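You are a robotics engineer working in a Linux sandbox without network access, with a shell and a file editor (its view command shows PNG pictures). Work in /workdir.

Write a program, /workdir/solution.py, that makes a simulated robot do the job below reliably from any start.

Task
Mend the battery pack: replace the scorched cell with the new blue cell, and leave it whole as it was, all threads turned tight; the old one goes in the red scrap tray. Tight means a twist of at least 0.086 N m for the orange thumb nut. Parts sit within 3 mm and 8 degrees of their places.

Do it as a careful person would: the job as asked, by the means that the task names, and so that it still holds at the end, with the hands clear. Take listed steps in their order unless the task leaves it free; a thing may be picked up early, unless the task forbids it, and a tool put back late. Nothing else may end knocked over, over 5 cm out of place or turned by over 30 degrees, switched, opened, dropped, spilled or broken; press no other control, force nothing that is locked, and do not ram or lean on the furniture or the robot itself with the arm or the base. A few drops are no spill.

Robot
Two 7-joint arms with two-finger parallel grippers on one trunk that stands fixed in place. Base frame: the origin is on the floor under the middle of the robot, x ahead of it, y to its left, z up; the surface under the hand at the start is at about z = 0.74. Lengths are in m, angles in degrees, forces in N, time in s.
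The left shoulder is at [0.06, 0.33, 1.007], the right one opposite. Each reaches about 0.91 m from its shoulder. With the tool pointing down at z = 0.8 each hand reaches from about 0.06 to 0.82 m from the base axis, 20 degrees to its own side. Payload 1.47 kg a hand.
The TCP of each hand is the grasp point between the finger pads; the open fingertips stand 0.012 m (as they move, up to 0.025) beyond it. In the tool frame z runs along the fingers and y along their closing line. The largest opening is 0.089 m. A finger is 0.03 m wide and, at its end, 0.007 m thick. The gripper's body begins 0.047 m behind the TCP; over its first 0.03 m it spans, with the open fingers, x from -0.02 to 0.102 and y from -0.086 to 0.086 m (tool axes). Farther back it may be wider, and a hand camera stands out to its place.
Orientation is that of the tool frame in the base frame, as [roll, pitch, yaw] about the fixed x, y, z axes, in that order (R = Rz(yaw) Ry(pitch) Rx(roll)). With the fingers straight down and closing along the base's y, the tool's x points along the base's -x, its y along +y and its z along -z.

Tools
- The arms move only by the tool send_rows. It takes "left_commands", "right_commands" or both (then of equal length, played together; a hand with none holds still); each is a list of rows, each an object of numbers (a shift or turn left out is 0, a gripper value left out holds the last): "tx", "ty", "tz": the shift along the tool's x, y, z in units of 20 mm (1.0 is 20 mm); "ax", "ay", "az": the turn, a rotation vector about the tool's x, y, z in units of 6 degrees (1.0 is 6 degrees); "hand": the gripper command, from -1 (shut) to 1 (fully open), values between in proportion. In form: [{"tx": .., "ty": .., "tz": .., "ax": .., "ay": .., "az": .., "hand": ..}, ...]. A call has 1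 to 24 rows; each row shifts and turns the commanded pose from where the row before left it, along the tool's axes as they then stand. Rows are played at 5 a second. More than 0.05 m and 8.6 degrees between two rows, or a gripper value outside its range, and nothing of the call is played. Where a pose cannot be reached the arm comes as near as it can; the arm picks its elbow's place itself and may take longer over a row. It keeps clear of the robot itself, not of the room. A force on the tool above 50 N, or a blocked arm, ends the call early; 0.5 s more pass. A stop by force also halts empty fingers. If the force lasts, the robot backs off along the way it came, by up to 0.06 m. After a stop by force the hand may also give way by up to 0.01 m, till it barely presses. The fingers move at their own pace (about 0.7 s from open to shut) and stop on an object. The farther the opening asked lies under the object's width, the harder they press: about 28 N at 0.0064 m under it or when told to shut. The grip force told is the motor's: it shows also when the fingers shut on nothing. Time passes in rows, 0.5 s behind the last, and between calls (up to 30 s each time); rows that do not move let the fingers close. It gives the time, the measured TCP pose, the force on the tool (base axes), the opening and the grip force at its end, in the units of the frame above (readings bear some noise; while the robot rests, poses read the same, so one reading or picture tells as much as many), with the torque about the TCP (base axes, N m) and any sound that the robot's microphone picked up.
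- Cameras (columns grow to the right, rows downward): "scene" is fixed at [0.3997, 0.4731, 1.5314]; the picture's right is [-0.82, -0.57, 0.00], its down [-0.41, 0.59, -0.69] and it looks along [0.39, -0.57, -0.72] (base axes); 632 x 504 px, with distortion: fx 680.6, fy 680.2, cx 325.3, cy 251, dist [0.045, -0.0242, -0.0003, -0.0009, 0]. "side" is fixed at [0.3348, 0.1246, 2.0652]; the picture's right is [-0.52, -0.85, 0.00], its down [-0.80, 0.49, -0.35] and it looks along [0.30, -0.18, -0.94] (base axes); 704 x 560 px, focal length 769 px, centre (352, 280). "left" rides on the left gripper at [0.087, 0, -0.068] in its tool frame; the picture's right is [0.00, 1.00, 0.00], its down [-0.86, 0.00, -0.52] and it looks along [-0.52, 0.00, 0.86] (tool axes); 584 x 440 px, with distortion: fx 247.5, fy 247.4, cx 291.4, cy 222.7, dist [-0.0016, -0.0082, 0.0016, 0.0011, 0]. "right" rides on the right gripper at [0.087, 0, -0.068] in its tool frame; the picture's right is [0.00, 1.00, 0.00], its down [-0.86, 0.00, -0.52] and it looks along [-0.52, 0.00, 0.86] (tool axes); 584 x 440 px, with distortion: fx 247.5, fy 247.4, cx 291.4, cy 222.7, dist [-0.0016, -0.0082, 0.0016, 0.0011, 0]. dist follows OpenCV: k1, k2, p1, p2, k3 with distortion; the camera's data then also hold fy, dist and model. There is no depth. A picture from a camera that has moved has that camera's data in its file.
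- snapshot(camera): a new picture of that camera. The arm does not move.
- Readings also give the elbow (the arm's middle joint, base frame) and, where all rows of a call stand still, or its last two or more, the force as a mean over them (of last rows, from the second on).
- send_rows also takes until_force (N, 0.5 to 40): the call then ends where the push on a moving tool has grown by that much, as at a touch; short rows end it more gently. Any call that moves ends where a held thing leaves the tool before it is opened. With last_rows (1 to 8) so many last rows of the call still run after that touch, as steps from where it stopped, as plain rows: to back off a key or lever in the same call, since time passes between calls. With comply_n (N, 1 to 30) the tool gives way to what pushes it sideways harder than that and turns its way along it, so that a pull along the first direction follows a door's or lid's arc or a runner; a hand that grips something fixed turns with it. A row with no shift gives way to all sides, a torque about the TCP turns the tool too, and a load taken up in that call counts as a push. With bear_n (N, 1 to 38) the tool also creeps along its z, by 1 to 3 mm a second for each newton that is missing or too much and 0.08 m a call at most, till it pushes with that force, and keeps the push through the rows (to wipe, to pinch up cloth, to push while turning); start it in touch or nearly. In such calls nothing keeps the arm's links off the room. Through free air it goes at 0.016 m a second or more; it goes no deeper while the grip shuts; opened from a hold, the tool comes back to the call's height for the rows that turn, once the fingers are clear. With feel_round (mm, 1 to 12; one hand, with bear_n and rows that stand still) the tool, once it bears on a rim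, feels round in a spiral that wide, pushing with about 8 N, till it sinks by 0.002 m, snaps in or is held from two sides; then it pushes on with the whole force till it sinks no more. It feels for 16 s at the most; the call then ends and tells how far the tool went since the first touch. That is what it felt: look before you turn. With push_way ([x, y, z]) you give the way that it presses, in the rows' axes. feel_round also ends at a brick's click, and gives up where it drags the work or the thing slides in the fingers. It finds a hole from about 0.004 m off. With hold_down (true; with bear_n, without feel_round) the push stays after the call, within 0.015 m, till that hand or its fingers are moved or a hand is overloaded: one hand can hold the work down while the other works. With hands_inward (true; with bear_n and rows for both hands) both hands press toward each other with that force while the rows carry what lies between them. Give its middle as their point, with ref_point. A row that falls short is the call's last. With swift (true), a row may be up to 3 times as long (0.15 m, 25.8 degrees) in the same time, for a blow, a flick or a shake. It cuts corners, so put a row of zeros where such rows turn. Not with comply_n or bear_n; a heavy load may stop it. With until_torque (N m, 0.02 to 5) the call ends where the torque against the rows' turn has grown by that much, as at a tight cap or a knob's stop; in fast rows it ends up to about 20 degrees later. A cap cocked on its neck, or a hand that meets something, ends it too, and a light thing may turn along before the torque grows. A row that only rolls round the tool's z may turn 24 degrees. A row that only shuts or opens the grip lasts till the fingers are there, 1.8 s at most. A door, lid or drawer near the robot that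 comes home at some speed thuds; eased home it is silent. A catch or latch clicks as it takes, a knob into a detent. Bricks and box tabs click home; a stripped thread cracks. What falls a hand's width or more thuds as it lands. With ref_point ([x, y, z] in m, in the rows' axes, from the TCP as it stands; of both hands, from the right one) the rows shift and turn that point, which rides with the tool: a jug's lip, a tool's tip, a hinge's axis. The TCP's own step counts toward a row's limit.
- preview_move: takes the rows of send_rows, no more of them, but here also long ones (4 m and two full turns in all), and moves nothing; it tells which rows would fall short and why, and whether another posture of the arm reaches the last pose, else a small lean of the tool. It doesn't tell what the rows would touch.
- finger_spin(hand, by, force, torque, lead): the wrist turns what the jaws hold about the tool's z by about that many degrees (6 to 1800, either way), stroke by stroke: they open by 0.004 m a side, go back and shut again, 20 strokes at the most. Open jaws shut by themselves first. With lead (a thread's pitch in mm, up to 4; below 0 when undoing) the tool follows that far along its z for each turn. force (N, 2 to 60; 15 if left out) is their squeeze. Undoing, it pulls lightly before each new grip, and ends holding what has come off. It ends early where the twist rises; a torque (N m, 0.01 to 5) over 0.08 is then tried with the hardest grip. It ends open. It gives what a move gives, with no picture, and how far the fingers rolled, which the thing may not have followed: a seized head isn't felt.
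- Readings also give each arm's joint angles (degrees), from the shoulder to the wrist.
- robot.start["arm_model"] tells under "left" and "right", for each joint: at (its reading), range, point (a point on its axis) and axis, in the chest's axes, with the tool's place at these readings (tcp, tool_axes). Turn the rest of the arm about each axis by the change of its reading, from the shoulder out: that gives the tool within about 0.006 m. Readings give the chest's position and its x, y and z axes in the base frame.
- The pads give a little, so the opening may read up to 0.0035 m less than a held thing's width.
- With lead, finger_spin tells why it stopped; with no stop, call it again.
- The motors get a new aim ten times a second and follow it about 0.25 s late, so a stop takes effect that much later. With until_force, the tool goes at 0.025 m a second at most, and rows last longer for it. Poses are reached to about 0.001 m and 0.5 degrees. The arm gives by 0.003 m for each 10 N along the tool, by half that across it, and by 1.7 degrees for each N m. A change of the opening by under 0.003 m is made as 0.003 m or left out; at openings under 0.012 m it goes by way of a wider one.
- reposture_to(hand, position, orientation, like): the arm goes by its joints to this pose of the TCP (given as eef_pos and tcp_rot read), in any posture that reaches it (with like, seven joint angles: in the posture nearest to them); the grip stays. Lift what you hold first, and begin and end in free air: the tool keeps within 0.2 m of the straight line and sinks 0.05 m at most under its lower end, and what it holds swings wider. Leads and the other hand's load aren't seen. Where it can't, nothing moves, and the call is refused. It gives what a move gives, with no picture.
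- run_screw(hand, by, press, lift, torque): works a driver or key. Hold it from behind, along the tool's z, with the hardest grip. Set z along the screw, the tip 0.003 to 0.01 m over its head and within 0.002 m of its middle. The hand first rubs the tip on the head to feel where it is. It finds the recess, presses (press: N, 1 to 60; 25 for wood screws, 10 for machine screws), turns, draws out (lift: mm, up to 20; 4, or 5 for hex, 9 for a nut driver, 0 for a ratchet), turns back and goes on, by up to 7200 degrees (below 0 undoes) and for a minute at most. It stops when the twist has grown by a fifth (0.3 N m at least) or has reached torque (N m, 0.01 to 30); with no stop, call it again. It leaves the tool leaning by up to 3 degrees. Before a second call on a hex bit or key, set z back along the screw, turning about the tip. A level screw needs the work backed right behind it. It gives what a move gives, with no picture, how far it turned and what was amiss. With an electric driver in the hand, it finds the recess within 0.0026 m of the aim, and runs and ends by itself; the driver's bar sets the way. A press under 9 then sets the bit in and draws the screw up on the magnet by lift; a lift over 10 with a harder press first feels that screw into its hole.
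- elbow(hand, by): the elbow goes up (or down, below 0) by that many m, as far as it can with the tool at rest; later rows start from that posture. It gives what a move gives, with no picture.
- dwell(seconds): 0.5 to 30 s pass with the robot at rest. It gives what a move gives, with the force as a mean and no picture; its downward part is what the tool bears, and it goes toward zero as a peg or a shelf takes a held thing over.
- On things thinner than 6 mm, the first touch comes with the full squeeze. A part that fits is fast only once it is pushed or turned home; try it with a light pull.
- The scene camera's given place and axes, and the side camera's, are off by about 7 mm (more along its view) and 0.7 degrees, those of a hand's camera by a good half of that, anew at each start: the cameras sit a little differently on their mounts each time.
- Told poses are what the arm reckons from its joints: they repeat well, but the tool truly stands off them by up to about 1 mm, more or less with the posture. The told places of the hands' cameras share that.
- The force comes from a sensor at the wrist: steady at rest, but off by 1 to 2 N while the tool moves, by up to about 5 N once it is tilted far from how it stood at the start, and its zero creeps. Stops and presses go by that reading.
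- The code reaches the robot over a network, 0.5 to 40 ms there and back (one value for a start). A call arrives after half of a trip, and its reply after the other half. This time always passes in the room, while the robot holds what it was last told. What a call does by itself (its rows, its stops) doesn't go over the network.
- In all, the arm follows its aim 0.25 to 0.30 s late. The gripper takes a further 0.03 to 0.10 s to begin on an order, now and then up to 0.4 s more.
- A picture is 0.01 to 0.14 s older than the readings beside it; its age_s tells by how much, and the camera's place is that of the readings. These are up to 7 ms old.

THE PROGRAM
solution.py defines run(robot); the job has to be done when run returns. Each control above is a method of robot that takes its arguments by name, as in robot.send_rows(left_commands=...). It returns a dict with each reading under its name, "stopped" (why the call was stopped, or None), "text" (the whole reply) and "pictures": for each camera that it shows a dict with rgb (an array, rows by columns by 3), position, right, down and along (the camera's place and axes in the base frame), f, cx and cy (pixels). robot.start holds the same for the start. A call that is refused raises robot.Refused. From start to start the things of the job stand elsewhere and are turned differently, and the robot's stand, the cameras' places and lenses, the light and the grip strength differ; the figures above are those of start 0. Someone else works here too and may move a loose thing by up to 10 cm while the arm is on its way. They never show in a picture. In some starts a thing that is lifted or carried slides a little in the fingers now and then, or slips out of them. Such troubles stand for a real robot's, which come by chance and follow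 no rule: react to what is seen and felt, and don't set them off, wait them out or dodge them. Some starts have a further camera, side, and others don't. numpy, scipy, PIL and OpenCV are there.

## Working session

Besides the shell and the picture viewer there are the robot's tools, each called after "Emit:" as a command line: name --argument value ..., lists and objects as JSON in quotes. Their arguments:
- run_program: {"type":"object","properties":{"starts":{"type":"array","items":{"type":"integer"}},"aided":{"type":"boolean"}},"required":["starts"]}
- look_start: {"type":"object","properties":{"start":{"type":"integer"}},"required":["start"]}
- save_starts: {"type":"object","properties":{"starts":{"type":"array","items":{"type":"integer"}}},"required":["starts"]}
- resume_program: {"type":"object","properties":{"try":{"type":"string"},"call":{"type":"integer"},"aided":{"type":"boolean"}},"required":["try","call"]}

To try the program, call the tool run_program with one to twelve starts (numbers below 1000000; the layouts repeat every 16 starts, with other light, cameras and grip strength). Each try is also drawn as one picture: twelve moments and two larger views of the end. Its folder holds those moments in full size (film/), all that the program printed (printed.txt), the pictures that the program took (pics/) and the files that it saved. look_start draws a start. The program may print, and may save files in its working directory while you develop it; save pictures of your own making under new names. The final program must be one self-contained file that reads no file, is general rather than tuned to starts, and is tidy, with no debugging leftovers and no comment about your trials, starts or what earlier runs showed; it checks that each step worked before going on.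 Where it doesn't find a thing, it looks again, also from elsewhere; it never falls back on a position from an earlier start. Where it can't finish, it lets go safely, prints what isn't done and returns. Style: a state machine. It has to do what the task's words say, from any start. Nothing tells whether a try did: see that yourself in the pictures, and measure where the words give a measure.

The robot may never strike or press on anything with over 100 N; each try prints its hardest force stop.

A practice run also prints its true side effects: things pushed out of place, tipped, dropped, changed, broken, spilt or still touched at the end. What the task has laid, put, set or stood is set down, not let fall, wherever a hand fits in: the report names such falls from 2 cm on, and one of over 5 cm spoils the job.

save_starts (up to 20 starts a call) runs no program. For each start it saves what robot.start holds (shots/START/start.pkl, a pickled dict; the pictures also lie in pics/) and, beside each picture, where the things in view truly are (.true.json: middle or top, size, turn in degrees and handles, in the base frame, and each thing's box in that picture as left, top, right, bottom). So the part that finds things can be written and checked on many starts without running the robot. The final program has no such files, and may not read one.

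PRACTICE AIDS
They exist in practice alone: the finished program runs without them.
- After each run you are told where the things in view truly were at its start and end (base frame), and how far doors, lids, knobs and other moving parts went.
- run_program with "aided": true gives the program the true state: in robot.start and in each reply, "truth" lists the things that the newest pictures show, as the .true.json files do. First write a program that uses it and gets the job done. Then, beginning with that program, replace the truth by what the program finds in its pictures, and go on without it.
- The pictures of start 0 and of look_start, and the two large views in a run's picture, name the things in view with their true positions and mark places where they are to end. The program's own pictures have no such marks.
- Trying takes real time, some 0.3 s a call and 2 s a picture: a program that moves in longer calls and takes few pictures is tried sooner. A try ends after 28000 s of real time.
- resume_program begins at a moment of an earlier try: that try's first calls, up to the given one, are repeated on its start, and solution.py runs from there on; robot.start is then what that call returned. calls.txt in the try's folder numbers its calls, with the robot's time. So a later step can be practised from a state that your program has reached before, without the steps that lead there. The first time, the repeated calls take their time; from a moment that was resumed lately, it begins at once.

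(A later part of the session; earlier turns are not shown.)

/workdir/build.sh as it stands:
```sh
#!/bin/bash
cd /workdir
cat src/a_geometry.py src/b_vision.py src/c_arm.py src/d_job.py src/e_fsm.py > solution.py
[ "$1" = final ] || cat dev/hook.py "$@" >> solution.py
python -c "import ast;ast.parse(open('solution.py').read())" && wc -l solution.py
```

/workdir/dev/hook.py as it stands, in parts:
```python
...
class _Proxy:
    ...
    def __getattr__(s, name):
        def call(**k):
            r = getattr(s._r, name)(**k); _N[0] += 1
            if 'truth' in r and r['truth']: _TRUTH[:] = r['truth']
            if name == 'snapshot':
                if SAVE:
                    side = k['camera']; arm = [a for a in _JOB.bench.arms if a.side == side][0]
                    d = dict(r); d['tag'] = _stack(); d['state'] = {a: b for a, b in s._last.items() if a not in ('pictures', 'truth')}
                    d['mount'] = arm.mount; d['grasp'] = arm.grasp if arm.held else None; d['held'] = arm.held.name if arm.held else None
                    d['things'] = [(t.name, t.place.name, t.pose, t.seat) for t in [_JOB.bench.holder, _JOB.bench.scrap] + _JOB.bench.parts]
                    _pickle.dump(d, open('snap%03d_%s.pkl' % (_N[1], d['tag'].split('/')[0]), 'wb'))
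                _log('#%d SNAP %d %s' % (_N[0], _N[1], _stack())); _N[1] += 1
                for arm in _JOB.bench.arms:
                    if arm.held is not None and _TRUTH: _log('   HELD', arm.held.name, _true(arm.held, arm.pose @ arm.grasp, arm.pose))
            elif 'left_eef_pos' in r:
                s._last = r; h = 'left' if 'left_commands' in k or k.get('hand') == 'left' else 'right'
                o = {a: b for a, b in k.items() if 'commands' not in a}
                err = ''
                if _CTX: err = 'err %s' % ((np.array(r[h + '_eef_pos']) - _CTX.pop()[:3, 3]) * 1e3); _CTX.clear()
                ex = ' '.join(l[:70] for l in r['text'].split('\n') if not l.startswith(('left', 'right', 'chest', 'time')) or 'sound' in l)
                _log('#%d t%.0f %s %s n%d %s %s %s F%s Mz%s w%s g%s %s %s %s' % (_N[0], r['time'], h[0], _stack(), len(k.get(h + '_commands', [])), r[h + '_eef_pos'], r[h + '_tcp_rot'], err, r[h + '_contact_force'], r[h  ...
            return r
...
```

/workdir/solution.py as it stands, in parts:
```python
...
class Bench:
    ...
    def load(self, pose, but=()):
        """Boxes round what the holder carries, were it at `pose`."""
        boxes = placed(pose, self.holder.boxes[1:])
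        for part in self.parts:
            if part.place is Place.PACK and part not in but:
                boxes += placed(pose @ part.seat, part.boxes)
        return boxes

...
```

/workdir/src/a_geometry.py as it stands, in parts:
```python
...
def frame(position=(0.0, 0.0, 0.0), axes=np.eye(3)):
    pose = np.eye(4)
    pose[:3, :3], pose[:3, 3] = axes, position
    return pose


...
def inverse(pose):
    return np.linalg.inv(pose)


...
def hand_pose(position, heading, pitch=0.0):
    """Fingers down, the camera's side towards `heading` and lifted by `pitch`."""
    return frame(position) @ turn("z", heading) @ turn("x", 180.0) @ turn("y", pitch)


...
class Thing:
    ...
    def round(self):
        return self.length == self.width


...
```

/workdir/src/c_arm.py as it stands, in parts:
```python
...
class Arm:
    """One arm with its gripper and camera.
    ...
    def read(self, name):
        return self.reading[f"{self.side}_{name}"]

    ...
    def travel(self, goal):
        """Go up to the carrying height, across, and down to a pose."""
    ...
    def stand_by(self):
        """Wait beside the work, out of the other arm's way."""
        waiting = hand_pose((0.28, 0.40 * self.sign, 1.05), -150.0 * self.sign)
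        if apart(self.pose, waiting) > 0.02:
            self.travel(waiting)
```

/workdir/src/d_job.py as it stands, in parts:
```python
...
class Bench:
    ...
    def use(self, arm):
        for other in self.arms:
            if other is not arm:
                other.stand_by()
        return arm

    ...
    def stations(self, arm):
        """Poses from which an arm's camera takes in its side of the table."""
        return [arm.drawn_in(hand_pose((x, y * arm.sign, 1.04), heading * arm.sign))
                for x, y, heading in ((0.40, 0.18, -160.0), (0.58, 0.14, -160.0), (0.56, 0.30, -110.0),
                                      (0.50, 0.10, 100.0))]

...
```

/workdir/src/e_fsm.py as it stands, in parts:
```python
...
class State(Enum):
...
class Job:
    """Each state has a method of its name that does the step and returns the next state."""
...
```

```bash
cd /workdir && short(){ sed -E 's#(fit_board|fit_cell|fit_cover|fit_nut|undo_nut|scrap_cell|lift_cover|lift_board)/##; s/ +/ /g' | cut -c1-250; }; awk '/lift_cover/{f=1} /lift_board/{f=0} f' runs/016_start3/log.txt | grep -v "^      f" | short; cat runs/016_start3/printed.txt | head -20;  awk '/lift_cover/{f=1} /lift_board/{f=0} f' runs/016_start3/log.txt | grep "^      f" | head -30
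```

```text
#195 t315 r lift_off/take/reach_for/fingers n1 [0.4978, -0.146, 0.8003] [179.9, -9.7, 150.0] F[-0.1, -0.5, 0.1] Mz-0.02 w0.0624 g0.0 q7=-87
#196 t316 r lift_off/take/reach_for/close_in/travel/move n5 [0.4973, -0.1461, 0.9005] [179.9, -9.7, 150.0] err [-0.5 -0.1 0.5] F[-0.1, -0.6, 0.1] Mz-0.02 w0.0624 g0.1 q7=-88
#197 t319 r lift_off/take/reach_for/close_in/travel/move n10 [0.5424, -0.1132, 0.9202] [180.0, 0.0, 94.4] err [ 0.73 -0.77 0.2 ] F[-0.2, -0.8, 0.2] Mz-0.01 w0.0624 g0.0 q7=-34
#198 SNAP 26 lift_off/take/reach_for/close_in/look
 fit cell holder 1 sup 1.00 vis 0.56 [ 616. -108. 740.] yaw -84.9 TRUE-ERR [ 0. -0.03 0.5 ] yaw 0.1 tilt 0
#199 t320 r lift_off/take/reach_for/close_in/travel/move n4 [0.6162, -0.108, 0.8991] [-180.0, -0.1, 95.0] err [ 0.2 0.04 -0.9 ] F[-0.1, -0.7, 0.5] Mz-0.01 w0.0624 g0.1 q7=-41
#200 t321 r lift_off/take/reach_for/close_in/travel/move n2 [0.616, -0.108, 0.8963] [179.9, -0.1, 95.0] err [-0. 0.04 0.3 ] F[-0.2, -0.6, 0.3] Mz0.02 w0.0624 g0.0 q7=-41
#201 SNAP 27 lift_off/take/reach_for/close_in/look
 fit cell holder 2 sup 0.77 vis 0.86 [ 616.2 -108. 740. ] yaw -85.0 TRUE-ERR [0.16 0.01 0.51] yaw 0.0 tilt 0
#202 t322 r lift_off/take/reach_for/move n2 [0.6159, -0.1077, 0.8874] [-180.0, 0.0, 95.6] err [-0.26 0.29 -0.61] F[-0.1, -0.5, 0.2] Mz0.0 w0.0624 g0.0 q7=-41
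#203 t326 r lift_off/take/reach_for/feel n16 [0.6157, -0.1081, 0.8295] [180.0, 0.0, 95.0] err [-0.46 -0.11 -0.51] F[-0.1, -0.5, 0.5] Mz-0.01 w0.0624 g0.0 {'until_force': 4.0} q7=-39
#204 t328 r lift_off/take/grip/fingers n1 [0.6157, -0.1081, 0.8297] [180.0, 0.0, 94.6] F[0.2, -0.4, 0.4] Mz0.0 w0.0387 g27.1 q7=-39
#205 t333 r lift_off/take/feel n24 [0.6163, -0.1073, 0.9238] [-179.9, -0.1, 94.1] err [ 0.6 0.8 -6.9] F[-0.3, -0.6, -0.8] Mz-0.01 w0.0387 g28.3 {'until_force': 6.0} q7=-41
#206 t334 r lift_off/take/feel n3 [0.6163, -0.1076, 0.9306] [-179.9, -0.1, 94.1] F[-0.3, -0.6, -0.8] Mz-0.01 w0.0387 g27.8 {'until_force': 6.0} q7=-42
#207 t335 r lift_off/park/travel/move n2 [0.616, -0.1073, 0.948] [-179.9, -0.1, 94.1] err [-0.3 0.3 0.31] F[-0.1, -0.6, -0.9] Mz-0.01 w0.0387 g27.9 q7=-42
#208 t338 r lift_off/park/travel/move n12 [0.4324, -0.2893, 0.9483] [179.9, 0.1, 155.2] err [ 0.33 -1.27 0.61] F[-0.2, -0.5, -0.7] Mz-0.01 w0.0387 g28.1 q7=-99
#209 SNAP 28 lift_off/park/look
 HELD cover true-believed (tool axes) [-1.72 -0.07 27.61] tilt 0 yaw 0.2
 grasp cover change [-1.45 0.14 27.78] [-0.13 0.26 0.09] now [ -1.38 0.14 101.47] TRUE-ERR [-0.02 0.14 -0.17] yaw 0.1 tilt 0
#210 t340 r lift_off/park/set_down/travel/move n3 [0.4324, -0.289, 0.9756] [179.9, 0.1, 155.1] err [ 0. 0.3 -0.27] F[-0.3, -0.5, -0.8] Mz-0.01 w0.0387 g27.4 q7=-100
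#211 t341 r lift_off/park/set_down/travel/move n2 [0.4306, -0.2865, 0.9762] [179.9, 0.1, 155.1] err [0.23 0.65 0.33] F[-0.1, -0.6, -0.8] Mz0.0 w0.0387 g27.7 q7=-100
#212 t343 r lift_off/park/set_down/travel/move n5 [0.4296, -0.2872, 0.8764] [-179.6, 0.3, 155.1] err [-0.77 -0.05 -0.06] F[-0.1, -0.5, -0.6] Mz0.0 w0.0387 g28.2 q7=-97
#213 t344 r lift_off/park/set_down/move n4 [0.4302, -0.2875, 0.8532] [-179.6, 0.3, 155.1] err [-0.17 -0.35 -0.26] F[-0.2, -0.5, -0.7] Mz0.0 w0.0387 g27.9 q7=-97
#214 t346 r lift_off/park/set_down/lower/feel n6 [0.4305, -0.2875, 0.8412] [-179.9, 0.4, 155.0] err [ 0.13 -0.35 2.74] F[-0.2, -0.1, 0.5] Mz-0.02 w0.0387 g27.9 {'until_force': 3.0} stopped in row 6 (right hand): the force on the tool changed by as mu
#215 t347 r lift_off/park/set_down/let_go/fingers n1 [0.4305, -0.2876, 0.8412] [-179.9, 0.4, 155.0] F[-0.3, -0.4, 0.2] Mz0.0 w0.0621 g0.1 q7=-97
#216 t348 r lift_off/park/set_down/let_go/move n5 [0.4306, -0.2878, 0.8873] [-180.0, 0.4, 155.1] err [ 0.1 -0.2 0.1] F[-0.2, -0.4, 0.2] Mz0.0 w0.0621 g0.0 q7=-98
#217 SNAP 29 lift_off/park/look
 fit cover 1 sup 0.92 vis 1.00 [ 432.5 -288.4 739.9] yaw -25.1 TRUE-ERR [ 0.51 -0.37 -0.06] yaw -0.1 tilt 0
Setback while fitting the new cell: the right hand didn't get where it was sent.
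Setback while fitting the new cell: the right hand didn't get where it was sent.
Setback while fitting the new cell: the right hand didn't get where it was sent.
Setback while fitting the new cell: the right hand didn't get where it was sent.
Setback while fitting the new cell: the right hand didn't get where it was sent.
Setback while fitting the new cell: the right hand didn't get where it was sent.
Not done: fitting the new cell; refitting the contact board; refitting the cover; putting the thumb nuts back on; tightening the thumb nuts; checking the mended pack.
calls [286, 41]
      f sup 0.25 vis 0.62 [0.06 0.21 8.84] [ 1.92  2.32 -1.37] 
      f sup 0.25 vis 0.69 [15.85  0.51 12.23] [ 1.3  13.99 -0.33] 
      f sup 0.17 vis 0.48 [-4.34  0.5   3.22] [ 0.35 -0.89 -0.39] 
      f sup 0.23 vis 0.65 [-4.36  0.62 10.54] [ 1.2  -2.22 -0.86] 
      f sup 0.60 vis 0.58 [ 3.01  0.69 15.54] [ 0.51  0.45 -1.35] 
      f sup 0.18 vis 0.46 [-3.92  0.11 -6.14] [ 0.09 -1.15 -0.5 ] 
      f sup 0.24 vis 0.68 [-4.41  0.75  6.16] [ 1.02 -1.98 -0.47] 
      f sup 0.27 vis 0.54 [10.2   1.64  7.97] [-0.38  7.42  0.06] 
      f sup 0.27 vis 0.54 [0.07 1.62 7.17] [-0.33 -0.58  0.13] 
      f sup 0.13 vis 0.67 [-5.31  0.5  10.13] [ 0.92 -0.04 -0.9 ] 
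      f sup 0.99 vis 0.79 [ 8.8   0.14 22.48] [-0.13  8.26  0.08] 
      f sup 0.68 vis 0.64 [-0.2   1.55  5.55] [ 0.97 -0.39 -0.11] 
      f sup 0.19 vis 0.83 [5.04 0.47 9.32] [0.49 6.09 1.07] 
      f sup 0.14 vis 0.66 [ 1.58  0.98 12.33] [ 0.61 15.85 -0.66] 
      f sup 0.24 vis 0.53 [-4.73  0.89  5.03] [-0.02 -0.67 -0.  ] 
      f sup 0.20 vis 0.79 [0.57 1.4  8.85] [0.56 0.99 0.06] 
      f sup 0.99 vis 0.79 [ 3.85  0.15 22.49] [-0.14  8.27  0.08] 
      f sup 0.22 vis 0.67 [-4.21  0.26  6.61] [ 1.05  6.14 -0.73] 
      f sup 0.27 vis 0.82 [ 6.26 -0.05  7.51] [1.1  4.59 0.67] 
```

View /workdir/runs/016_start3/film.png

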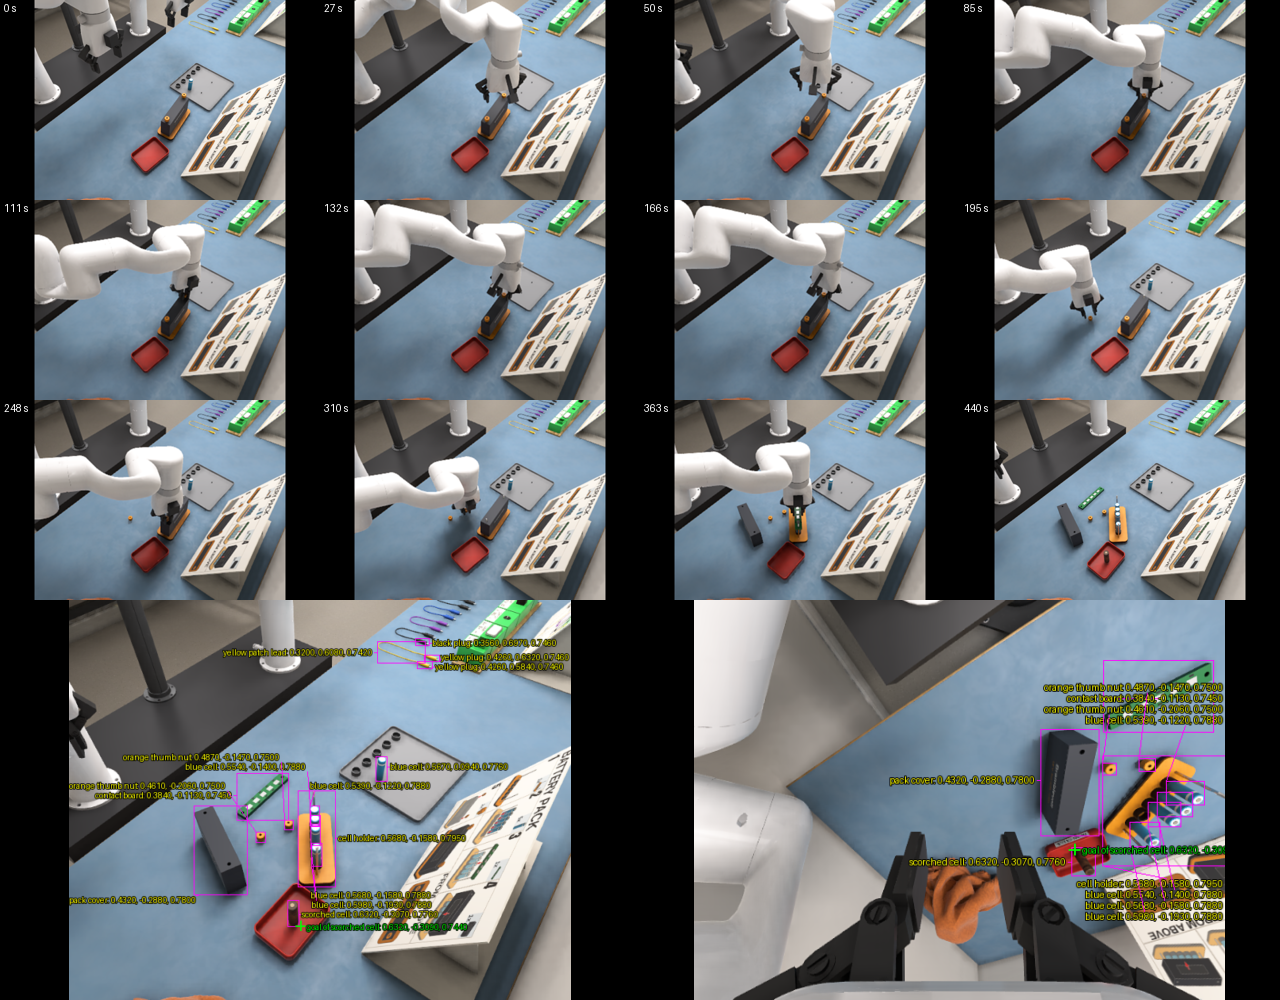

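```bash
cd /workdir && grep -h "HELD" runs/016_start7/log.txt | awk '{print $2,$3,$(NF-6),$(NF-5),$(NF-4)}' | tr '\n' ';' | cut -c1-1500; echo; grep -h "HELD" runs/016_start2/log.txt | awk '{print $2,$3,$(NF-6),$(NF-5),$(NF-4)}' | tr '\n' ';' | cut -c1-1500; echo; sed -n 272,277p runs/016_start3/calls.txt | cut -c1-300
cat > tmp/x.py <<'E'
def run(robot):
    a=Arm(robot,'right') if 'pictures' in robot.start and 'right' in robot.start['pictures'] else None
    r=robot.dwell(seconds=0.5)
    print(r['text'][:900])
    P=frame(r['right_eef_pos'],Rotation.from_euler('xyz',r['right_tcp_rot'],degrees=True).as_matrix())
    for pos,h in (((0.5716,0.092,0.9),20),((0.5716,0.092,0.9),90),((0.5716,0.092,0.9),150),((0.5716,0.092,0.81),150),((0.5716,0.092,0.81),-60),((0.55,0.03,0.9),20),((0.45,0.15,0.9),150),((0.35,0.2,0.9),150),((0.35,0.1,0.8),150)):
        d=inverse(P)@hand_pose(pos,h)
        v=np.r_[d[:3,3]/0.02,Rotation.from_matrix(d[:3,:3]).as_rotvec(degrees=True)/6]
        q=robot.preview_move(right_commands=[dict(zip(("tx","ty","tz","ax","ay","az"),v.tolist()))])
        print(pos,h,list(q.keys()),q['text'][:500])
E
cat src/a_geometry.py src/b_vision.py src/c_arm.py tmp/x.py | grep -v "a=Arm(robot,'right')" > solution.py
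```

```text
thumb nut 0.14 -0.4 ];thumb nut -0.44 0.7 ];cover true-believed 0.12 -0.23 0.09];contact board -0.31 0.2 ];scorched cell [-0.71 -0.46 -0.29];scorched cell [-0.3 -0.14 -0.12];new cell [0.41 0. 0.57];new cell [-0.08 0.15 -0.16];contact board -0.66 0.5 ];contact board -0.36 -0.4 ];contact board 0.44 -0. ];contact board -0.42 -0.4 ];contact board -0.21 0.2 ];contact board 0.24 -0.1 ];contact board -0.71 0. ];contact board 0.06 0. ];contact board 0.45 -0.2 ];contact board -0.37 -0.3 ];contact board -0.48 0.5 ];contact board -0.2 0.1 ];contact board -0.35 -0.3 ];contact board 0.72 0.03 -0.49];contact board [0.62 0.37 0.21];contact board [0.38 0.19 0.01];contact board 0.35 -0.14 -0.49];contact board 0.94 0.2 -0.59];contact board 0.61 -0.56 -0.29];contact board [-0.03 -0.57 -0.69];contact board 0.77 -0.09 0.41];contact board 0.52 -0.49 -0.19];contact board 0.53 -0.36 -0.49];contact board 0. -0.01 -0.59];contact board 0.7 -0.69 -0.49];contact board 0.81 -0.02 0.31];contact board [-0.27 0.22 0.51];contact board [-0.11 -0.64 0.71];contact board [-0.94 -0.32 0.22];contact board [-0.46 -0.68 0.21];contact board [-1.02 -0.45 -0.08];contact board [-0.33 -0.13 -0.19];contact board [-0.46 0.12 0.51];contact board [-0.21 -0.31 0.51];contact board [-1.26 -0.15 0.01];contact board [-0.95 -0.56 0.71];contact board [-1.09 -0.15 -0.19];contact board [-1.21 -0.38 0.12];contact board [-0.11 -0.28 0.61];contact board -0.44 -0.1 ];contact board 0.38 -0.3 ];contact board -0.61 -0.1 ];contact board 0.12 

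thumb nut [-2.02 0.42 0.59];thumb nut 0.67 0.1 ];cover true-believed [-0.17 0.23 -0.28];contact board [-0.22 -0.02 -0.11];scorched cell 0.9 -1.6 -0.07];scorched cell 1.59 -0.62 -0.04];new cell 1.06 0.38 -0.73];new cell 0.57 -0.35 -0.41];contact board 0.09 0.42 -0.25];contact board [-0.31 -0.32 0.15];contact board [-0.23 0.03 -0.05];contact board [-0.13 0.4 0.45];contact board [-0.81 -0.27 -0.25];contact board [-0.74 -0.45 0.15];contact board [-0.24 -0. 0.35];contact board [-0.76 -0.26 0.25];contact board [-1.35 -0.1 0.65];contact board [-0.93 -0.24 0.85];contact board [-0.8 -0.41 0.55];contact board [-0.95 -0.24 0.55];contact board [-0.29 -0.2 0.05];contact board [-0.22 0.08 0.54];contact board [-0.89 0.22 -0.36];contact board [-0.63 0.03 -0.26];contact board [-0.86 -0.01 0.24];contact board [-0.13 0.47 0.44];contact board [-0.4 -0.31 0.04];contact board [-1.11 -0.29 0.44];contact board [-0.14 0.29 0.24];contact board [-0.96 0.67 -0.26];contact board 0.08 0.27 -0.36];contact board [-0.6 0.18 -0.26];contact board [-0.7 0.05 0.24];contact board [0.11 0.15 0.34];contact board [0.5 0.57 0.33];contact board 0.14 -0.09 0.43];contact board 0.01 0.39 -0.27];contact board [1.09 0.44 0.03];contact board [0.2 0.16 0.23];contact board [0.81 0.37 0.63];contact board [0.45 0.28 0.13];contact board [0.47 0.14 0.03];contact board 0.54 -0.17 0.03];contact board 0.36 -0.01 1.03];contact board [0.82 0.49 0.23];contact board 0.7 -0.2 0.33];contact board 0.34 -0.08 0.83];contact board [-0.84 -0.1

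272 420.6 s send_rows
273 421.4 s send_rows
274 422.7 s send_rows
275 426.7 s send_rows
276 427.5 s send_rows
277 428.2 s send_rows
```

Emit:
resume_program --try "016_start3" --call 274 --aided true

```text
start 3: the program ran to its end; ended at 424 s after 10 calls; force stops 0; side effects: none; picture: runs/017_start3/film.png
truly, at the start (base frame, m): cell holder middle [0.617, -0.107, 0.795], turned -85.0 degrees; blue cell middle [0.567, 0.094, 0.776], turned -36.0 degrees; pack cover middle [0.617, -0.107, 0.796], turned -85.0 degrees; orange thumb nut middle [0.611, -0.04, 0.846], turned -85.0 degrees; orange thumb nut middle [0.623, -0.173, 0.846], turned -85.0 degrees; red scrap tray top [0.629, -0.283, 0.744], turned -101.0 degrees; pack parts tray middle [0.602, 0.152, 0.748], turned -94.0 degrees; red scrap tray middle [0.629, -0.283, 0.752], turned -101.0 degrees
truly, at the end (base frame, m): cell holder middle [0.568, -0.158, 0.795], turned -50.0 degrees; blue cell middle [0.539, -0.122, 0.788], turned -50.0 degrees; blue cell middle [0.554, -0.14, 0.788], turned -50.0 degrees; blue cell middle [0.568, -0.158, 0.788], turned -50.0 degrees; blue cell middle [0.567, 0.094, 0.776], turned -36.0 degrees; blue cell middle [0.598, -0.193, 0.788], turned -50.0 degrees; pack cover middle [0.432, -0.288, 0.78], turned -25.0 degrees; orange thumb nut middle [0.461, -0.206, 0.75], turned 33.0 degrees; orange thumb nut middle [0.487, -0.147, 0.75], turned 34.0 degrees; scorched cell middle [0.632, -0.307, 0.776], turned -30.0 degrees; red scrap tray top [0.632, -0.309, 0.744], turned -91.0 degrees; red scrap tray middle [0.632, -0.309, 0.752], turned -91.0 degrees; orange workshop t-shirt middle [0.609, -0.588, 0.776], its own corners (two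 of the hem, then the upper outer ends) [[0.614, -0.508, 0.742], [0.632, -0.584, 0.741], [0.511, -0.605, 0.741], [0.682, -0.528, 0.743]], the middle of its top edge [0.557, -0.679, 0.742], 17% lying open; battery pack leaflet middle [0.852, -0.069, 0.873], turned -88.0 degrees; yellow patch lead middle [0.32, 0.608, 0.742]; yellow plug middle [0.426, 0.584, 0.746], turned -90.0 degrees
76, 0.8997]
right_tcp_rot: [179.6, -0.4, 150.0]
right_contact_force: [-0.3, -0.5, -0.1]
right_mean force: [-0.22, -0.62, -0.04]
right_moment: [0.08, -0.05, -0.01]
right_gripper_width: 0.04
right_grip_force: 0.0
right_joint angles: [126.1, -65.8, -90.9, 92.9, -65.3, 87.7, -111.6]
right_elbow: [0.2602, -0.5151, 1.127]
chest position: [-0.0, -0.0, 1.007]
chest axes: [[1.0, 0.0, 0.0], [0.0, 1.0, 0.0], [0.0, 0.0, 1.0]]
(0.5716, 0.092, 0.9) 20 ['stopped', 'text', 'right hand would fall short', 'truth', 'pictures'] right hand would fall short: row 1 (row 1: joint 1 at its end (1 is at the shoulder); short by 0.042 m and 13.0 degrees; another posture of the arm reaches the last pose)
(0.5716, 0.092, 0.9) 90 ['stopped', 'text', 'right hand would fall short', 'truth', 'pictures'] right hand would fall short: row 1 (row 1: joint 1 at its end (1 is at the shoulder); short by 0.042 m and 6.0 degrees; another posture of the arm reaches the last pose)
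(0.5716, 0.092, 0.9) 150 ['stopped', 'text', 'right hand would fall short', 'truth', 'pictures'] right hand would fall short: row 1 (row 1: joint 1 at its end (1 is at the shoulder); short by 0.042 m and 0.0 degrees; another posture of the arm reaches the last pose)
(0.5716, 0.092, 0.81) 150 ['stopped', 'text', 'right hand would fall short', 'truth', 'pictures'] right hand would fall short: row 1 (row 1: joint 1 at its end (1 is at the shoulder); short by 0.032 m and 0.0 degrees; another posture of the arm reaches the last pose)
(0.5716, 0.092, 0.81) -60 ['stopped', 'text', 'right hand would fall short', 'truth', 'pictures'] right hand would fall short: row 1 (row 1: joint 7 at its end (1 is at the shoulder); short by 0.167 m and 60.0 degrees; another posture of the arm reaches the last pose)
(0.55, 0.03, 0.9) 20 ['stopped', 'text', 'every row is in reach', 'truth', 'pictures'] every row is in reach
(0.45, 0.15, 0.9) 150 ['stopped', 'text', 'right hand would fall short', 'truth', 'pictures'] right hand would fall short: row 1 (row 1: joint 1 at its end (1 is at the shoulder); short by 0.049 m and 0.0 degrees; another posture of the arm reaches the last pose)
(0.35, 0.2, 0.9) 150 ['stopped', 'text', 'right hand would fall short', 'truth', 'pictures'] right hand would fall short: row 1 (row 1: joint 1 at its end (1 is at the shoulder); short by 0.089 m and 0.0 degrees; another posture of the arm reaches the last pose)
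(0.35, 0.1, 0.8) 150 ['stopped', 'text', 'every row is in reach', 'truth', 'pictures'] every row is in reach
```

```bash
cd /workdir && python - <<'E'
import pickle,numpy as np
S=pickle.load(open('shots/3/start.pkl','rb'))
for s in ('left','right'):
    m=S['arm_model'][s]
    for k,v in m.items(): print(s,k,np.round(np.array(v,float),3).tolist())
E
cat > tmp/x.py <<'E'
def run(robot):
  for by in (0.05,0.1,0.1):
    r=robot.elbow(hand='right',by=by)
    print(r['right_joint angles'],r['right_elbow'],r['right_eef_pos'],r['time'])
    P=frame(r['right_eef_pos'],Rotation.from_euler('xyz',r['right_tcp_rot'],degrees=True).as_matrix())
    for pos,h in (((0.5716,0.092,0.9),20),((0.5716,0.092,0.81),150),((0.45,0.15,0.9),150),((0.35,0.2,0.9),150)):
        d=inverse(P)@hand_pose(pos,h)
        v=np.r_[d[:3,3]/0.02,Rotation.from_matrix(d[:3,:3]).as_rotvec(degrees=True)/6]
        q=robot.preview_move(right_commands=[dict(zip(("tx","ty","tz","ax","ay","az"),v.tolist()))])
        print('  ',pos,h,q['text'][36:125])
E
cat src/a_geometry.py src/b_vision.py src/c_arm.py tmp/x.py > solution.py
```

```text
left at [83.35, -20.34, -50.24, 118.24, -16.03, 75.67, -141.02]
left range [[-175.0, 175.0], [-116.0, 118.0], [-175.0, 175.0], [-3.0, 181.0], [-175.0, 175.0], [-95.0, 178.0], [-175.0, 175.0]]
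left point [[0.06, 0.33, 0.0], [0.06, 0.33, 0.0], [0.048, 0.431, 0.275], [0.092, 0.405, 0.286], [0.378, 0.201, 0.274], [0.378, 0.201, 0.274], [0.437, 0.153, 0.177]]
left axis [[0.0, 0.0, -1.0], [0.993, 0.116, 0.0], [0.04, -0.345, -0.938], [0.552, 0.79, -0.267], [-0.753, 0.61, 0.248], [0.629, 0.777, 0.0], [0.0, -0.0, 1.0]]
left slides [0.0, 0.0, 0.0, 0.0, 0.0, 0.0, 0.0]
left tcp [0.437, 0.153, 0.027]
left tool_axes [[-1.0, 0.0, 0.0], [0.0, 1.0, 0.0], [0.0, 0.0, -1.0]]
right at [78.71, -35.34, -46.57, 124.89, -25.11, 81.89, -138.26]
right range [[-175.0, 175.0], [-116.0, 118.0], [-175.0, 175.0], [-3.0, 181.0], [-175.0, 175.0], [-95.0, 178.0], [-175.0, 175.0]]
right point [[0.06, -0.33, 0.0], [0.06, -0.33, 0.0], [0.027, -0.496, 0.239], [0.07, -0.475, 0.26], [0.352, -0.267, 0.281], [0.352, -0.267, 0.281], [0.409, -0.216, 0.184]]
right axis [[0.0, 0.0, 1.0], [-0.981, 0.196, 0.0], [-0.113, -0.567, 0.816], [-0.558, 0.716, 0.42], [0.739, 0.659, -0.14], [-0.666, 0.746, -0.0], [0.001, 0.0, -1.0]]
right slides [0.0, 0.0, 0.0, 0.0, 0.0, 0.0, 0.0]
right tcp [0.409, -0.216, 0.035]
right tool_axes [[-1.0, 0.0, -0.001], [0.0, 1.0, 0.0], [0.001, 0.0, -1.0]]
```

Emit:
resume_program --try "016_start3" --call 274 --aided true

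```text
start 3: the program ran to its end; ended at 426 s after 15 calls; force stops 0; side effects: none; picture: runs/018_start3/film.png
truly, at the start (base frame, m): cell holder middle [0.617, -0.107, 0.795], turned -85.0 degrees; blue cell middle [0.567, 0.094, 0.776], turned -36.0 degrees; pack cover middle [0.617, -0.107, 0.796], turned -85.0 degrees; orange thumb nut middle [0.611, -0.04, 0.846], turned -85.0 degrees; orange thumb nut middle [0.623, -0.173, 0.846], turned -85.0 degrees; red scrap tray top [0.629, -0.283, 0.744], turned -101.0 degrees; pack parts tray middle [0.602, 0.152, 0.748], turned -94.0 degrees; red scrap tray middle [0.629, -0.283, 0.752], turned -101.0 degrees
truly, at the end (base frame, m): cell holder middle [0.568, -0.158, 0.795], turned -50.0 degrees; blue cell middle [0.539, -0.122, 0.788], turned -50.0 degrees; blue cell middle [0.554, -0.14, 0.788], turned -50.0 degrees; blue cell middle [0.568, -0.158, 0.788], turned -50.0 degrees; blue cell middle [0.567, 0.094, 0.776], turned -36.0 degrees; blue cell middle [0.598, -0.193, 0.788], turned -50.0 degrees; contact board middle [0.384, -0.113, 0.745], turned -90.0 degrees; pack cover middle [0.432, -0.288, 0.78], turned -25.0 degrees; orange thumb nut middle [0.461, -0.206, 0.75], turned 33.0 degrees; orange thumb nut middle [0.487, -0.147, 0.75], turned 34.0 degrees; scorched cell middle [0.632, -0.307, 0.776], turned -30.0 degrees; red scrap tray top [0.632, -0.309, 0.744], turned -91.0 degrees; red scrap tray middle [0.632, -0.309, 0.752], turned -91.0 degrees; orange workshop t-shirt middle [0.609, -0.588, 0.776], its own corners (two of the hem, then the upper outer ends) [[0.614, -0.508, 0.742], [0.632, -0.584, 0.741], [0.511, -0.605, 0.741], [0.682, -0.528, 0.743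]], the middle of its top edge [0.557, -0.679, 0.742], 17% lying open; battery pack leaflet middle [0.852, -0.069, 0.873], turned -88.0 degrees; yellow patch lead middle [0.32, 0.608, 0.742]
[127.5, -53.1, -102.2, 94.2, -52.6, 77.5, -116.6] [0.2469, -0.4899, 1.174] [0.6314, -0.3079, 0.8999] 423.8
   (0.5716, 0.092, 0.9) 20 row 1: joint 1 at its end (1 is at the shoulder); short by 0.042 m and 13.0 degrees; anot
   (0.5716, 0.092, 0.81) 150 row 1: joint 1 at its end (1 is at the shoulder); short by 0.032 m and 0.0 degrees; anoth
   (0.45, 0.15, 0.9) 150 row 1: joint 1 at its end (1 is at the shoulder); short by 0.05 m and 0.0 degrees; anothe
   (0.35, 0.2, 0.9) 150 row 1: joint 1 at its end (1 is at the shoulder); short by 0.09 m and 0.0 degrees; anothe
[158.3, -25.6, -151.9, 97.5, -12.8, 60.3, -139.5] [0.2259, -0.3691, 1.251] [0.6321, -0.3075, 0.9001] 425.3
   (0.5716, 0.092, 0.9) 20 row 1: joint 1 at its end (1 is at the shoulder); short by 0.042 m and 13.0 degrees; anot
   (0.5716, 0.092, 0.81) 150 row 1: joint 1 at its end (1 is at the shoulder); short by 0.032 m and 0.0 degrees; anoth
   (0.45, 0.15, 0.9) 150 row 1: joint 1 at its end (1 is at the shoulder); short by 0.05 m and 0.0 degrees; anothe
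   (0.35, 0.2, 0.9) 150 row 1: joint 1 at its end (1 is at the shoulder); short by 0.089 m and 0.0 degrees; anoth
[158.3, -25.6, -151.8, 97.6, -13.0, 60.3, -139.4] [0.2259, -0.3691, 1.251] [0.6319, -0.3073, 0.8998] 426.2
   (0.5716, 0.092, 0.9) 20 row 1: joint 1 at its end (1 is at the shoulder); short by 0.041 m and 13.0 degrees; anot
   (0.5716, 0.092, 0.81) 150 row 1: joint 1 at its end (1 is at the shoulder); short by 0.031 m and 0.0 degrees; anoth
   (0.45, 0.15, 0.9) 150 row 1: joint 1 at its end (1 is at the shoulder); short by 0.05 m and 0.0 degrees; anothe
   (0.35, 0.2, 0.9) 150 row 1: joint 1 at its end (1 is at the shoulder); short by 0.089 m and 0.0 degrees; anoth
```

```bash
cd /workdir && sed -i "s/'q7=%d' % r\[h + '_joint angles'\]\[6\]/'q=' + ','.join('%d' % q for q in r[h + '_joint angles'])/" dev/hook.py && cat > tmp/x.py <<'E'
def _exp(self):
    bench=self.bench
    for arm in bench.arms:
        st=bench.stations(arm)
        bench.use(arm).travel(st[0])
        q=arm.read('joint angles')
        g=st[1]
        arm.reading=self.robot.reposture_to(hand=arm.side,position=g[:3,3].tolist(),orientation=Rotation.from_matrix(g[:3,:3]).as_euler('xyz',degrees=True).tolist(),like=[0,25,25,110,-10,80,q[6]])
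        arm.aim=arm.pose
        for x,y,z,h in ((0.57,-0.09,0.9,-150),(0.57,-0.09,0.9,90),(0.35,0.1,0.88,-150),(0.33,0.25,0.88,-90),(0.45,-0.15,0.9,-160),(0.45,-0.15,0.9,135),(0.7,0.3,0.9,-160),(0.7,0.3,0.9,135)):
            try: arm.travel(hand_pose((x,y*arm.sign,z),h*arm.sign))
            except Setback: pass
        arm.stand_by()
        for x,y,z,h in ((0.6,0.1,0.9,-160),(0.57,-0.09,0.9,-150),(0.33,0.0,0.88,-150),(0.33,0.0,0.88,135),(0.33,0.3,0.88,-160)):
            try: arm.travel(hand_pose((x,y*arm.sign,z),h*arm.sign))
            except Setback: pass
    return State.DONE
Job.survey=_exp
E
./build.sh tmp/x.py
```

```text
1388 solution.py
```

Emit:
run_program --starts '[3]' --aided true

```text
start 3: the program ran to its end; ended at 207 s after 69 calls; force stops 0; side effects: none; picture: runs/019_start3/film.png
truly, at the start (base frame, m): cell holder middle [0.617, -0.107, 0.795], turned -85.0 degrees; blue cell middle [0.567, 0.094, 0.776], turned -36.0 degrees; pack cover middle [0.617, -0.107, 0.796], turned -85.0 degrees; orange thumb nut middle [0.611, -0.04, 0.846], turned -85.0 degrees; orange thumb nut middle [0.623, -0.173, 0.846], turned -85.0 degrees; red scrap tray top [0.629, -0.283, 0.744], turned -101.0 degrees; pack parts tray middle [0.602, 0.152, 0.748], turned -94.0 degrees; red scrap tray middle [0.629, -0.283, 0.752], turned -101.0 degrees
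truly, at the end (base frame, m): cell holder middle [0.617, -0.107, 0.795], turned -85.0 degrees; blue cell middle [0.567, 0.094, 0.776], turned -36.0 degrees; pack cover middle [0.617, -0.107, 0.796], turned -85.0 degrees; orange thumb nut middle [0.611, -0.04, 0.846], turned -85.0 degrees; orange thumb nut middle [0.623, -0.173, 0.846], turned -85.0 degrees; red scrap tray top [0.629, -0.283, 0.744], turned -101.0 degrees; red scrap tray middle [0.629, -0.283, 0.752], turned -101.0 degrees; yellow patch lead middle [0.32, 0.608, 0.742]; yellow plug middle [0.426, 0.584, 0.746], turned -90.0 degrees; yellow plug middle [0.426, 0.632, 0.746], turned -90.0 degrees; orange workshop t-shirt middle [0.609, -0.588, 0.776], its own corners (two of the hem, then the upper outer ends) [[0.614, -0.508, 0.742], [0.632, -0.584, 0.741], [0.511, -0.605, 0.741], [0.682, -0.528, 0.743]], the middle of its top edge [0.557, -0.679, 0.742], 17% lying open; black plug middle [0.356, 0.697, 0.746], turned -90.0 degrees
The pack is mended and the scorched cell is in the scrap tray.
calls [69, 0]
```

```bash
cd /workdir && cat runs/$(ls runs | tail -1)/log.txt | sed -E 's/F\[[^]]*\] Mz[^ ]* w[^ ]* g[^ ]*//; s/ +/ /g' | cut -c1-200
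```

```text
#1 t3 r use/stand_by/travel/move n10 [0.2798, -0.4002, 1.0497] [180.0, 0.1, 150.3] err [-0.2 -0.2 -0.3] q=46,-67,-32,140,-30,102,-125
#2 t4 l travel/move n4 [0.4002, 0.1802, 1.0395] [-179.8, 0.2, -160.1] err [ 0.2 0.2 -0.5] q=74,-29,-40,125,-18,78,-118
#3 t6 l n0 [0.5802, 0.1395, 1.0398] [179.9, -0.1, -159.9] {'hand': 'left', 'position': [0.58, 0.14, 1.04], 'orientation': [179.99999999999997, 0.0, -160.0], 'like': [0, 25, 25, 110, -10, 80, -118.7]} 
#4 t9 l travel/move n12 [0.5696, -0.09, 0.9005] [-179.8, 0.3, -150.3] err [-0.4 0. 0.5] q=28,43,18,67,-13,70,-104
#5 t14 l travel/move n24 [0.5697, -0.0897, 0.9] [180.0, 0.3, 36.1] err [-0.3 0.3 0. ] q=48,43,-14,67,10,71,70
#6 t17 l travel/move n8 [0.5702, -0.0898, 0.9004] [-179.8, 0.3, 90.3] q=53,44,-23,66,17,72,121
#7 t22 l travel/move n24 [0.3994, 0.0577, 0.9019] [-179.7, 0.2, -96.1] err [ 49.4 -42.3 1.9] q=40,-2,-1,130,0,51,-56
#8 t24 l travel/move n8 [0.3503, 0.1006, 0.9017] [179.7, 0.3, -150.0] q=47,-14,-9,143,-3,51,-108
#9 t25 l travel/move n2 [0.3499, 0.1005, 0.8799] [-179.8, -0.2, -149.9] err [-0.1 0.5 -0.1] q=47,-12,-9,145,-2,46,-109
#10 t26 l travel/move n2 [0.3494, 0.1009, 0.9005] [-179.8, -0.1, -149.9] err [-0.5 0.4 0.5] q=47,-14,-9,143,-2,50,-109
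#11 t28 l travel/move n9 [0.3296, 0.2494, 0.9] [179.7, 0.0, -90.1] err [-0.4 -0.6 0. ] q=26,-34,-9,158,-6,55,-68
#12 t29 l travel/move n2 [0.3307, 0.2503, 0.88] [-179.8, 0.0, -90.2] err [0.7 0.3 0. ] q=26,-31,-10,160,-7,50,-68
#13 t30 l travel/move n2 [0.3305, 0.2503, 0.9006] [-179.8, 0.0, -90.2] err [-0.2 0. 0.6] q=26,-34,-9,158,-6,55,-68
#14 t34 l travel/move n18 [0.4513, -0.1502, 0.8999] [-180.0, 0.1, -160.0] err [ 1.3 -0.2 -0.1] q=47,32,4,83,-2,64,-107
#15 t40 l travel/move n24 [0.4508, -0.1504, 0.8989] [-179.9, 0.3, 31.7] err [ 0.8 -0.4 -1.1] q=71,35,-28,82,18,66,72
#16 t43 l travel/move n14 [0.451, -0.1502, 0.8996] [-179.7, -0.1, 134.9] q=82,41,-45,82,30,69,168
#17 t49 l travel/move n24 [0.6128, 0.1411, 0.9019] [-179.6, 0.0, -56.5] err [ -87.2 -158.9 1.9] q=36,26,-20,94,10,60,-44
#18 t52 l travel/move n14 [0.7006, 0.3003, 0.9019] [179.9, 0.3, -160.0] q=6,37,-5,75,3,67,-159
#19 t57 l travel/move n24 [0.6997, 0.3, 0.8991] [179.9, 0.1, 31.4] err [-0.3 0. -0.9] q=28,43,-39,74,27,71,19
#20 t61 l travel/move n14 [0.7002, 0.3006, 0.8985] [-179.9, 0.1, 135.1] q=37,51,-56,73,42,76,116
#21 t66 l stand_by/travel/move n24 [0.4206, 0.3666, 1.0003] [-179.7, -0.1, -55.4] err [140.6 -33.4 -49.7] q=55,-37,-49,131,-28,76,-35
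#22 t69 l stand_by/travel/move n13 [0.2805, 0.4007, 1.0503] [180.0, 0.2, -150.4] q=61,-77,-35,138,-37,111,-113
#23 t74 l travel/move n20 [0.601, 0.1011, 0.899] [180.0, -0.2, -160.0] err [ 1. 1.1 -1. ] q=152,-52,-106,90,-50,77,-107
#24 t76 l travel/move n9 [0.577, -0.0501, 0.9001] [-179.9, -0.1, -151.7] err [ 7. 39.9 0.1] q=175,-70,-92,70,-70,93,-85
!!!! SETBACK the left hand didn't get where it was sent
#25 t78 l travel/move n9 [0.3296, 0.0007, 0.9002] [179.9, 0.2, -149.9] err [-0.4 0.7 0.2] q=148,-67,-76,126,-63,86,-52
#26 t79 l travel/move n2 [0.3297, 0.0001, 0.8806] [179.8, -0.4, -150.4] err [-0.3 0.1 0.6] q=148,-68,-78,127,-66,85,-52
#27 t80 l travel/move n2 [0.3297, -0.0003, 0.9004] [179.9, -0.4, -150.4] err [ 0. -0.4 0.4] q=148,-67,-76,126,-63,86,-53
#28 t85 l travel/move n24 [0.3298, 0.0001, 0.9] [180.0, -0.5, 40.1] err [-0.2 0.1 0. ] q=138,-30,-81,130,-35,59,118
#29 t91 l travel/move n13 [0.3297, -0.0008, 0.9005] [179.7, 0.2, 135.3] q=-24,-11,73,132,13,52,175
#30 t92 l travel/move n2 [0.3302, -0.0, 0.8806] [-179.8, 0.1, 135.3] err [ 0.2 -0. 0.6] q=-32,-10,81,133,13,48,175
#31 t93 l travel/move n2 [0.33, -0.0002, 0.9] [-179.9, 0.0, 134.9] err [-0.2 -0.2 0. ] q=-28,-15,77,131,19,53,171
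#32 t98 l travel/move n24 [0.3294, 0.1945, 0.9] [179.7, -0.2, -56.1] err [ -0.6 -105.5 0. ] q=15,-29,11,155,7,53,-35
#33 t101 l travel/move n14 [0.3292, 0.3003, 0.9] [-179.9, 0.2, -159.9] q=26,-38,-19,160,-14,57,-141
#34 t102 l travel/move n2 [0.3295, 0.3004, 0.8794] [-179.8, -0.3, -159.9] err [-0.5 0.4 -0.6] q=26,-36,-21,162,-15,53,-141
#35 t103 l use/stand_by/travel/move n2 [0.3291, 0.3004, 0.8999] [-179.8, -0.2, -159.9] err [-0.4 0. -0.1] q=26,-38,-20,160,-14,57,-141
#36 t106 l use/stand_by/travel/move n9 [0.2798, 0.3993, 1.0509] [179.7, 0.0, -149.9] err [-0.2 -0.7 0.9] q=17,-54,-20,141,-16,91,-145
#37 t109 r travel/move n12 [0.4009, -0.181, 1.0394] [-179.9, -0.1, 159.7] err [ 0.9 -1. -0.6] q=72,-28,-39,124,-18,78,-119
#38 t111 r n0 [0.5811, -0.1406, 1.0398] [-180.0, -0.1, 160.0] {'hand': 'right', 'position': [0.58, -0.14, 1.04], 'orientation': [180.0, 0.0, 160.00000000000003], 'like': [0, 25, 25, 110, -10, 80, -119
#39 t114 r travel/move n12 [0.5699, 0.0905, 0.9005] [179.9, -0.1, 150.1] err [-0.1 0.5 0.5] q=28,43,17,67,-12,71,-104
#40 t119 r travel/move n24 [0.5688, 0.091, 0.8997] [179.8, -0.2, -36.2] err [-1.2 1. -0.3] q=47,43,-13,67,9,71,71
#41 t121 r travel/move n8 [0.5692, 0.0905, 0.9001] [179.9, -0.1, -90.1] q=54,44,-24,66,17,72,121
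#42 t127 r travel/move n24 [0.3986, -0.0565, 0.8996] [179.8, 0.0, 95.8] err [48.6 43.5 -0.4] q=41,-1,-2,130,0,50,-56
#43 t129 r travel/move n8 [0.3491, -0.1, 0.8998] [179.9, 0.0, 149.9] q=48,-14,-9,143,-2,50,-109
#44 t130 r travel/move n2 [0.3492, -0.0996, 0.8798] [179.9, 0.0, 149.9] err [-0.8 0.4 -0.2] q=48,-12,-9,145,-2,46,-109
#45 t131 r travel/move n2 [0.349, -0.0996, 0.8999] [179.9, 0.0, 149.9] err [-0.2 0. -0.1] q=47,-14,-9,143,-2,50,-109
#46 t133 r travel/move n9 [0.3302, -0.2497, 0.9002] [179.9, 0.0, 90.1] err [0.2 0.3 0.2] q=26,-34,-9,158,-6,55,-67
#47 t134 r travel/move n2 [0.3301, -0.2497, 0.8797] [180.0, 0.1, 90.2] err [ 0.1 0.3 -0.3] q=26,-31,-10,160,-7,50,-68
#48 t135 r travel/move n2 [0.3305, -0.2492, 0.9002] [179.9, 0.1, 90.2] err [0.4 0.5 0.2] q=26,-34,-9,158,-6,55,-68
#49 t139 r travel/move n18 [0.4509, 0.1491, 0.8986] [-179.7, 0.0, 159.7] err [ 0.9 -0.9 -1.4] q=47,32,3,83,-2,64,-107
#50 t145 r travel/move n24 [0.4505, 0.1498, 0.8994] [-179.6, 0.2, -31.0] err [ 0.5 -0.2 -0.6] q=72,35,-28,83,17,65,71
#51 t148 r travel/move n14 [0.4501, 0.1497, 0.8991] [179.9, 0.1, -134.7] q=83,41,-46,82,30,69,168
#52 t153 r travel/move n24 [0.6129, -0.1418, 0.8984] [179.9, 0.2, 56.5] err [-87.1 158.2 -1.6] q=36,26,-21,94,10,60,-44
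#53 t157 r travel/move n14 [0.7008, -0.3006, 0.8988] [-179.8, -0.1, 159.8] q=6,37,-5,75,3,67,-159
#54 t162 r travel/move n24 [0.7006, -0.2995, 0.899] [-179.6, -0.1, -31.3] err [ 0.6 0.5 -1. ] q=29,43,-40,74,28,71,19
#55 t165 r travel/move n14 [0.7008, -0.3004, 0.8986] [180.0, 0.2, -134.9] q=36,50,-55,73,41,76,116
#56 t171 r stand_by/travel/move n24 [0.42, -0.3659, 0.9994] [-180.0, 0.0, 55.0] err [140. 34.1 -50.6] q=56,-37,-49,131,-28,76,-34
#57 t174 r stand_by/travel/move n13 [0.2792, -0.3988, 1.0495] [179.9, -0.1, 149.8] q=61,-77,-35,138,-36,111,-112
#58 t179 r travel/move n20 [0.6003, -0.1, 0.9002] [-179.9, 0.1, 159.9] err [0.3 0. 0.2] q=152,-51,-106,90,-50,76,-107
#59 t181 r travel/move n9 [0.5756, 0.0511, 0.9001] [179.9, -0.2, 152.3] err [ 5.6 -38.9 0.1] q=175,-70,-94,71,-69,92,-86
!!!! SETBACK the right hand didn't get where it was sent
#60 t183 r travel/move n9 [0.3297, 0.0007, 0.8993] [-179.9, 0.3, 149.6] err [-0.3 0.7 -0.7] q=148,-65,-76,126,-63,85,-52
#61 t184 r travel/move n2 [0.3301, 0.0006, 0.8797] [179.9, -0.2, 150.1] err [ 0.1 0.6 -0.3] q=148,-66,-79,128,-65,83,-53
#62 t185 r travel/move n2 [0.3293, 0.0012, 0.8995] [179.9, -0.2, 150.1] err [-0.8 0.6 -0.5] q=148,-65,-77,126,-62,84,-53
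#63 t190 r travel/move n24 [0.3302, 0.0009, 0.8997] [179.7, -0.3, -40.2] err [ 0.2 0.9 -0.3] q=137,-26,-81,130,-31,58,115
#64 t196 r travel/move n13 [0.3298, 0.0012, 0.8994] [-179.8, 0.2, -134.7] q=-24,-11,74,132,14,52,174
#65 t197 r travel/move n2 [0.3299, -0.0002, 0.8806] [-179.9, -0.4, -135.2] err [-0.1 -0.2 0.6] q=-33,-10,82,133,13,49,175
#66 t198 r travel/move n2 [0.3298, -0.0002, 0.9] [-179.9, -0.3, -135.2] err [-0.1 0. 0. ] q=-29,-15,77,131,18,53,171
#67 t203 r travel/move n24 [0.3304, -0.1948, 0.9001] [-179.7, -0.5, 56.4] err [ 0.4 105.2 0.1] q=15,-29,10,155,7,53,-35
#68 t206 r travel/move n14 [0.33, -0.3004, 0.8993] [179.9, 0.1, 160.2] q=26,-38,-19,160,-14,57,-141
#69 t207 r travel/move n2 [0.3299, -0.3002, 0.8798] [180.0, 0.0, 160.1] err [-0.1 -0.2 -0.2] q=26,-36,-20,162,-15,53,-141
```

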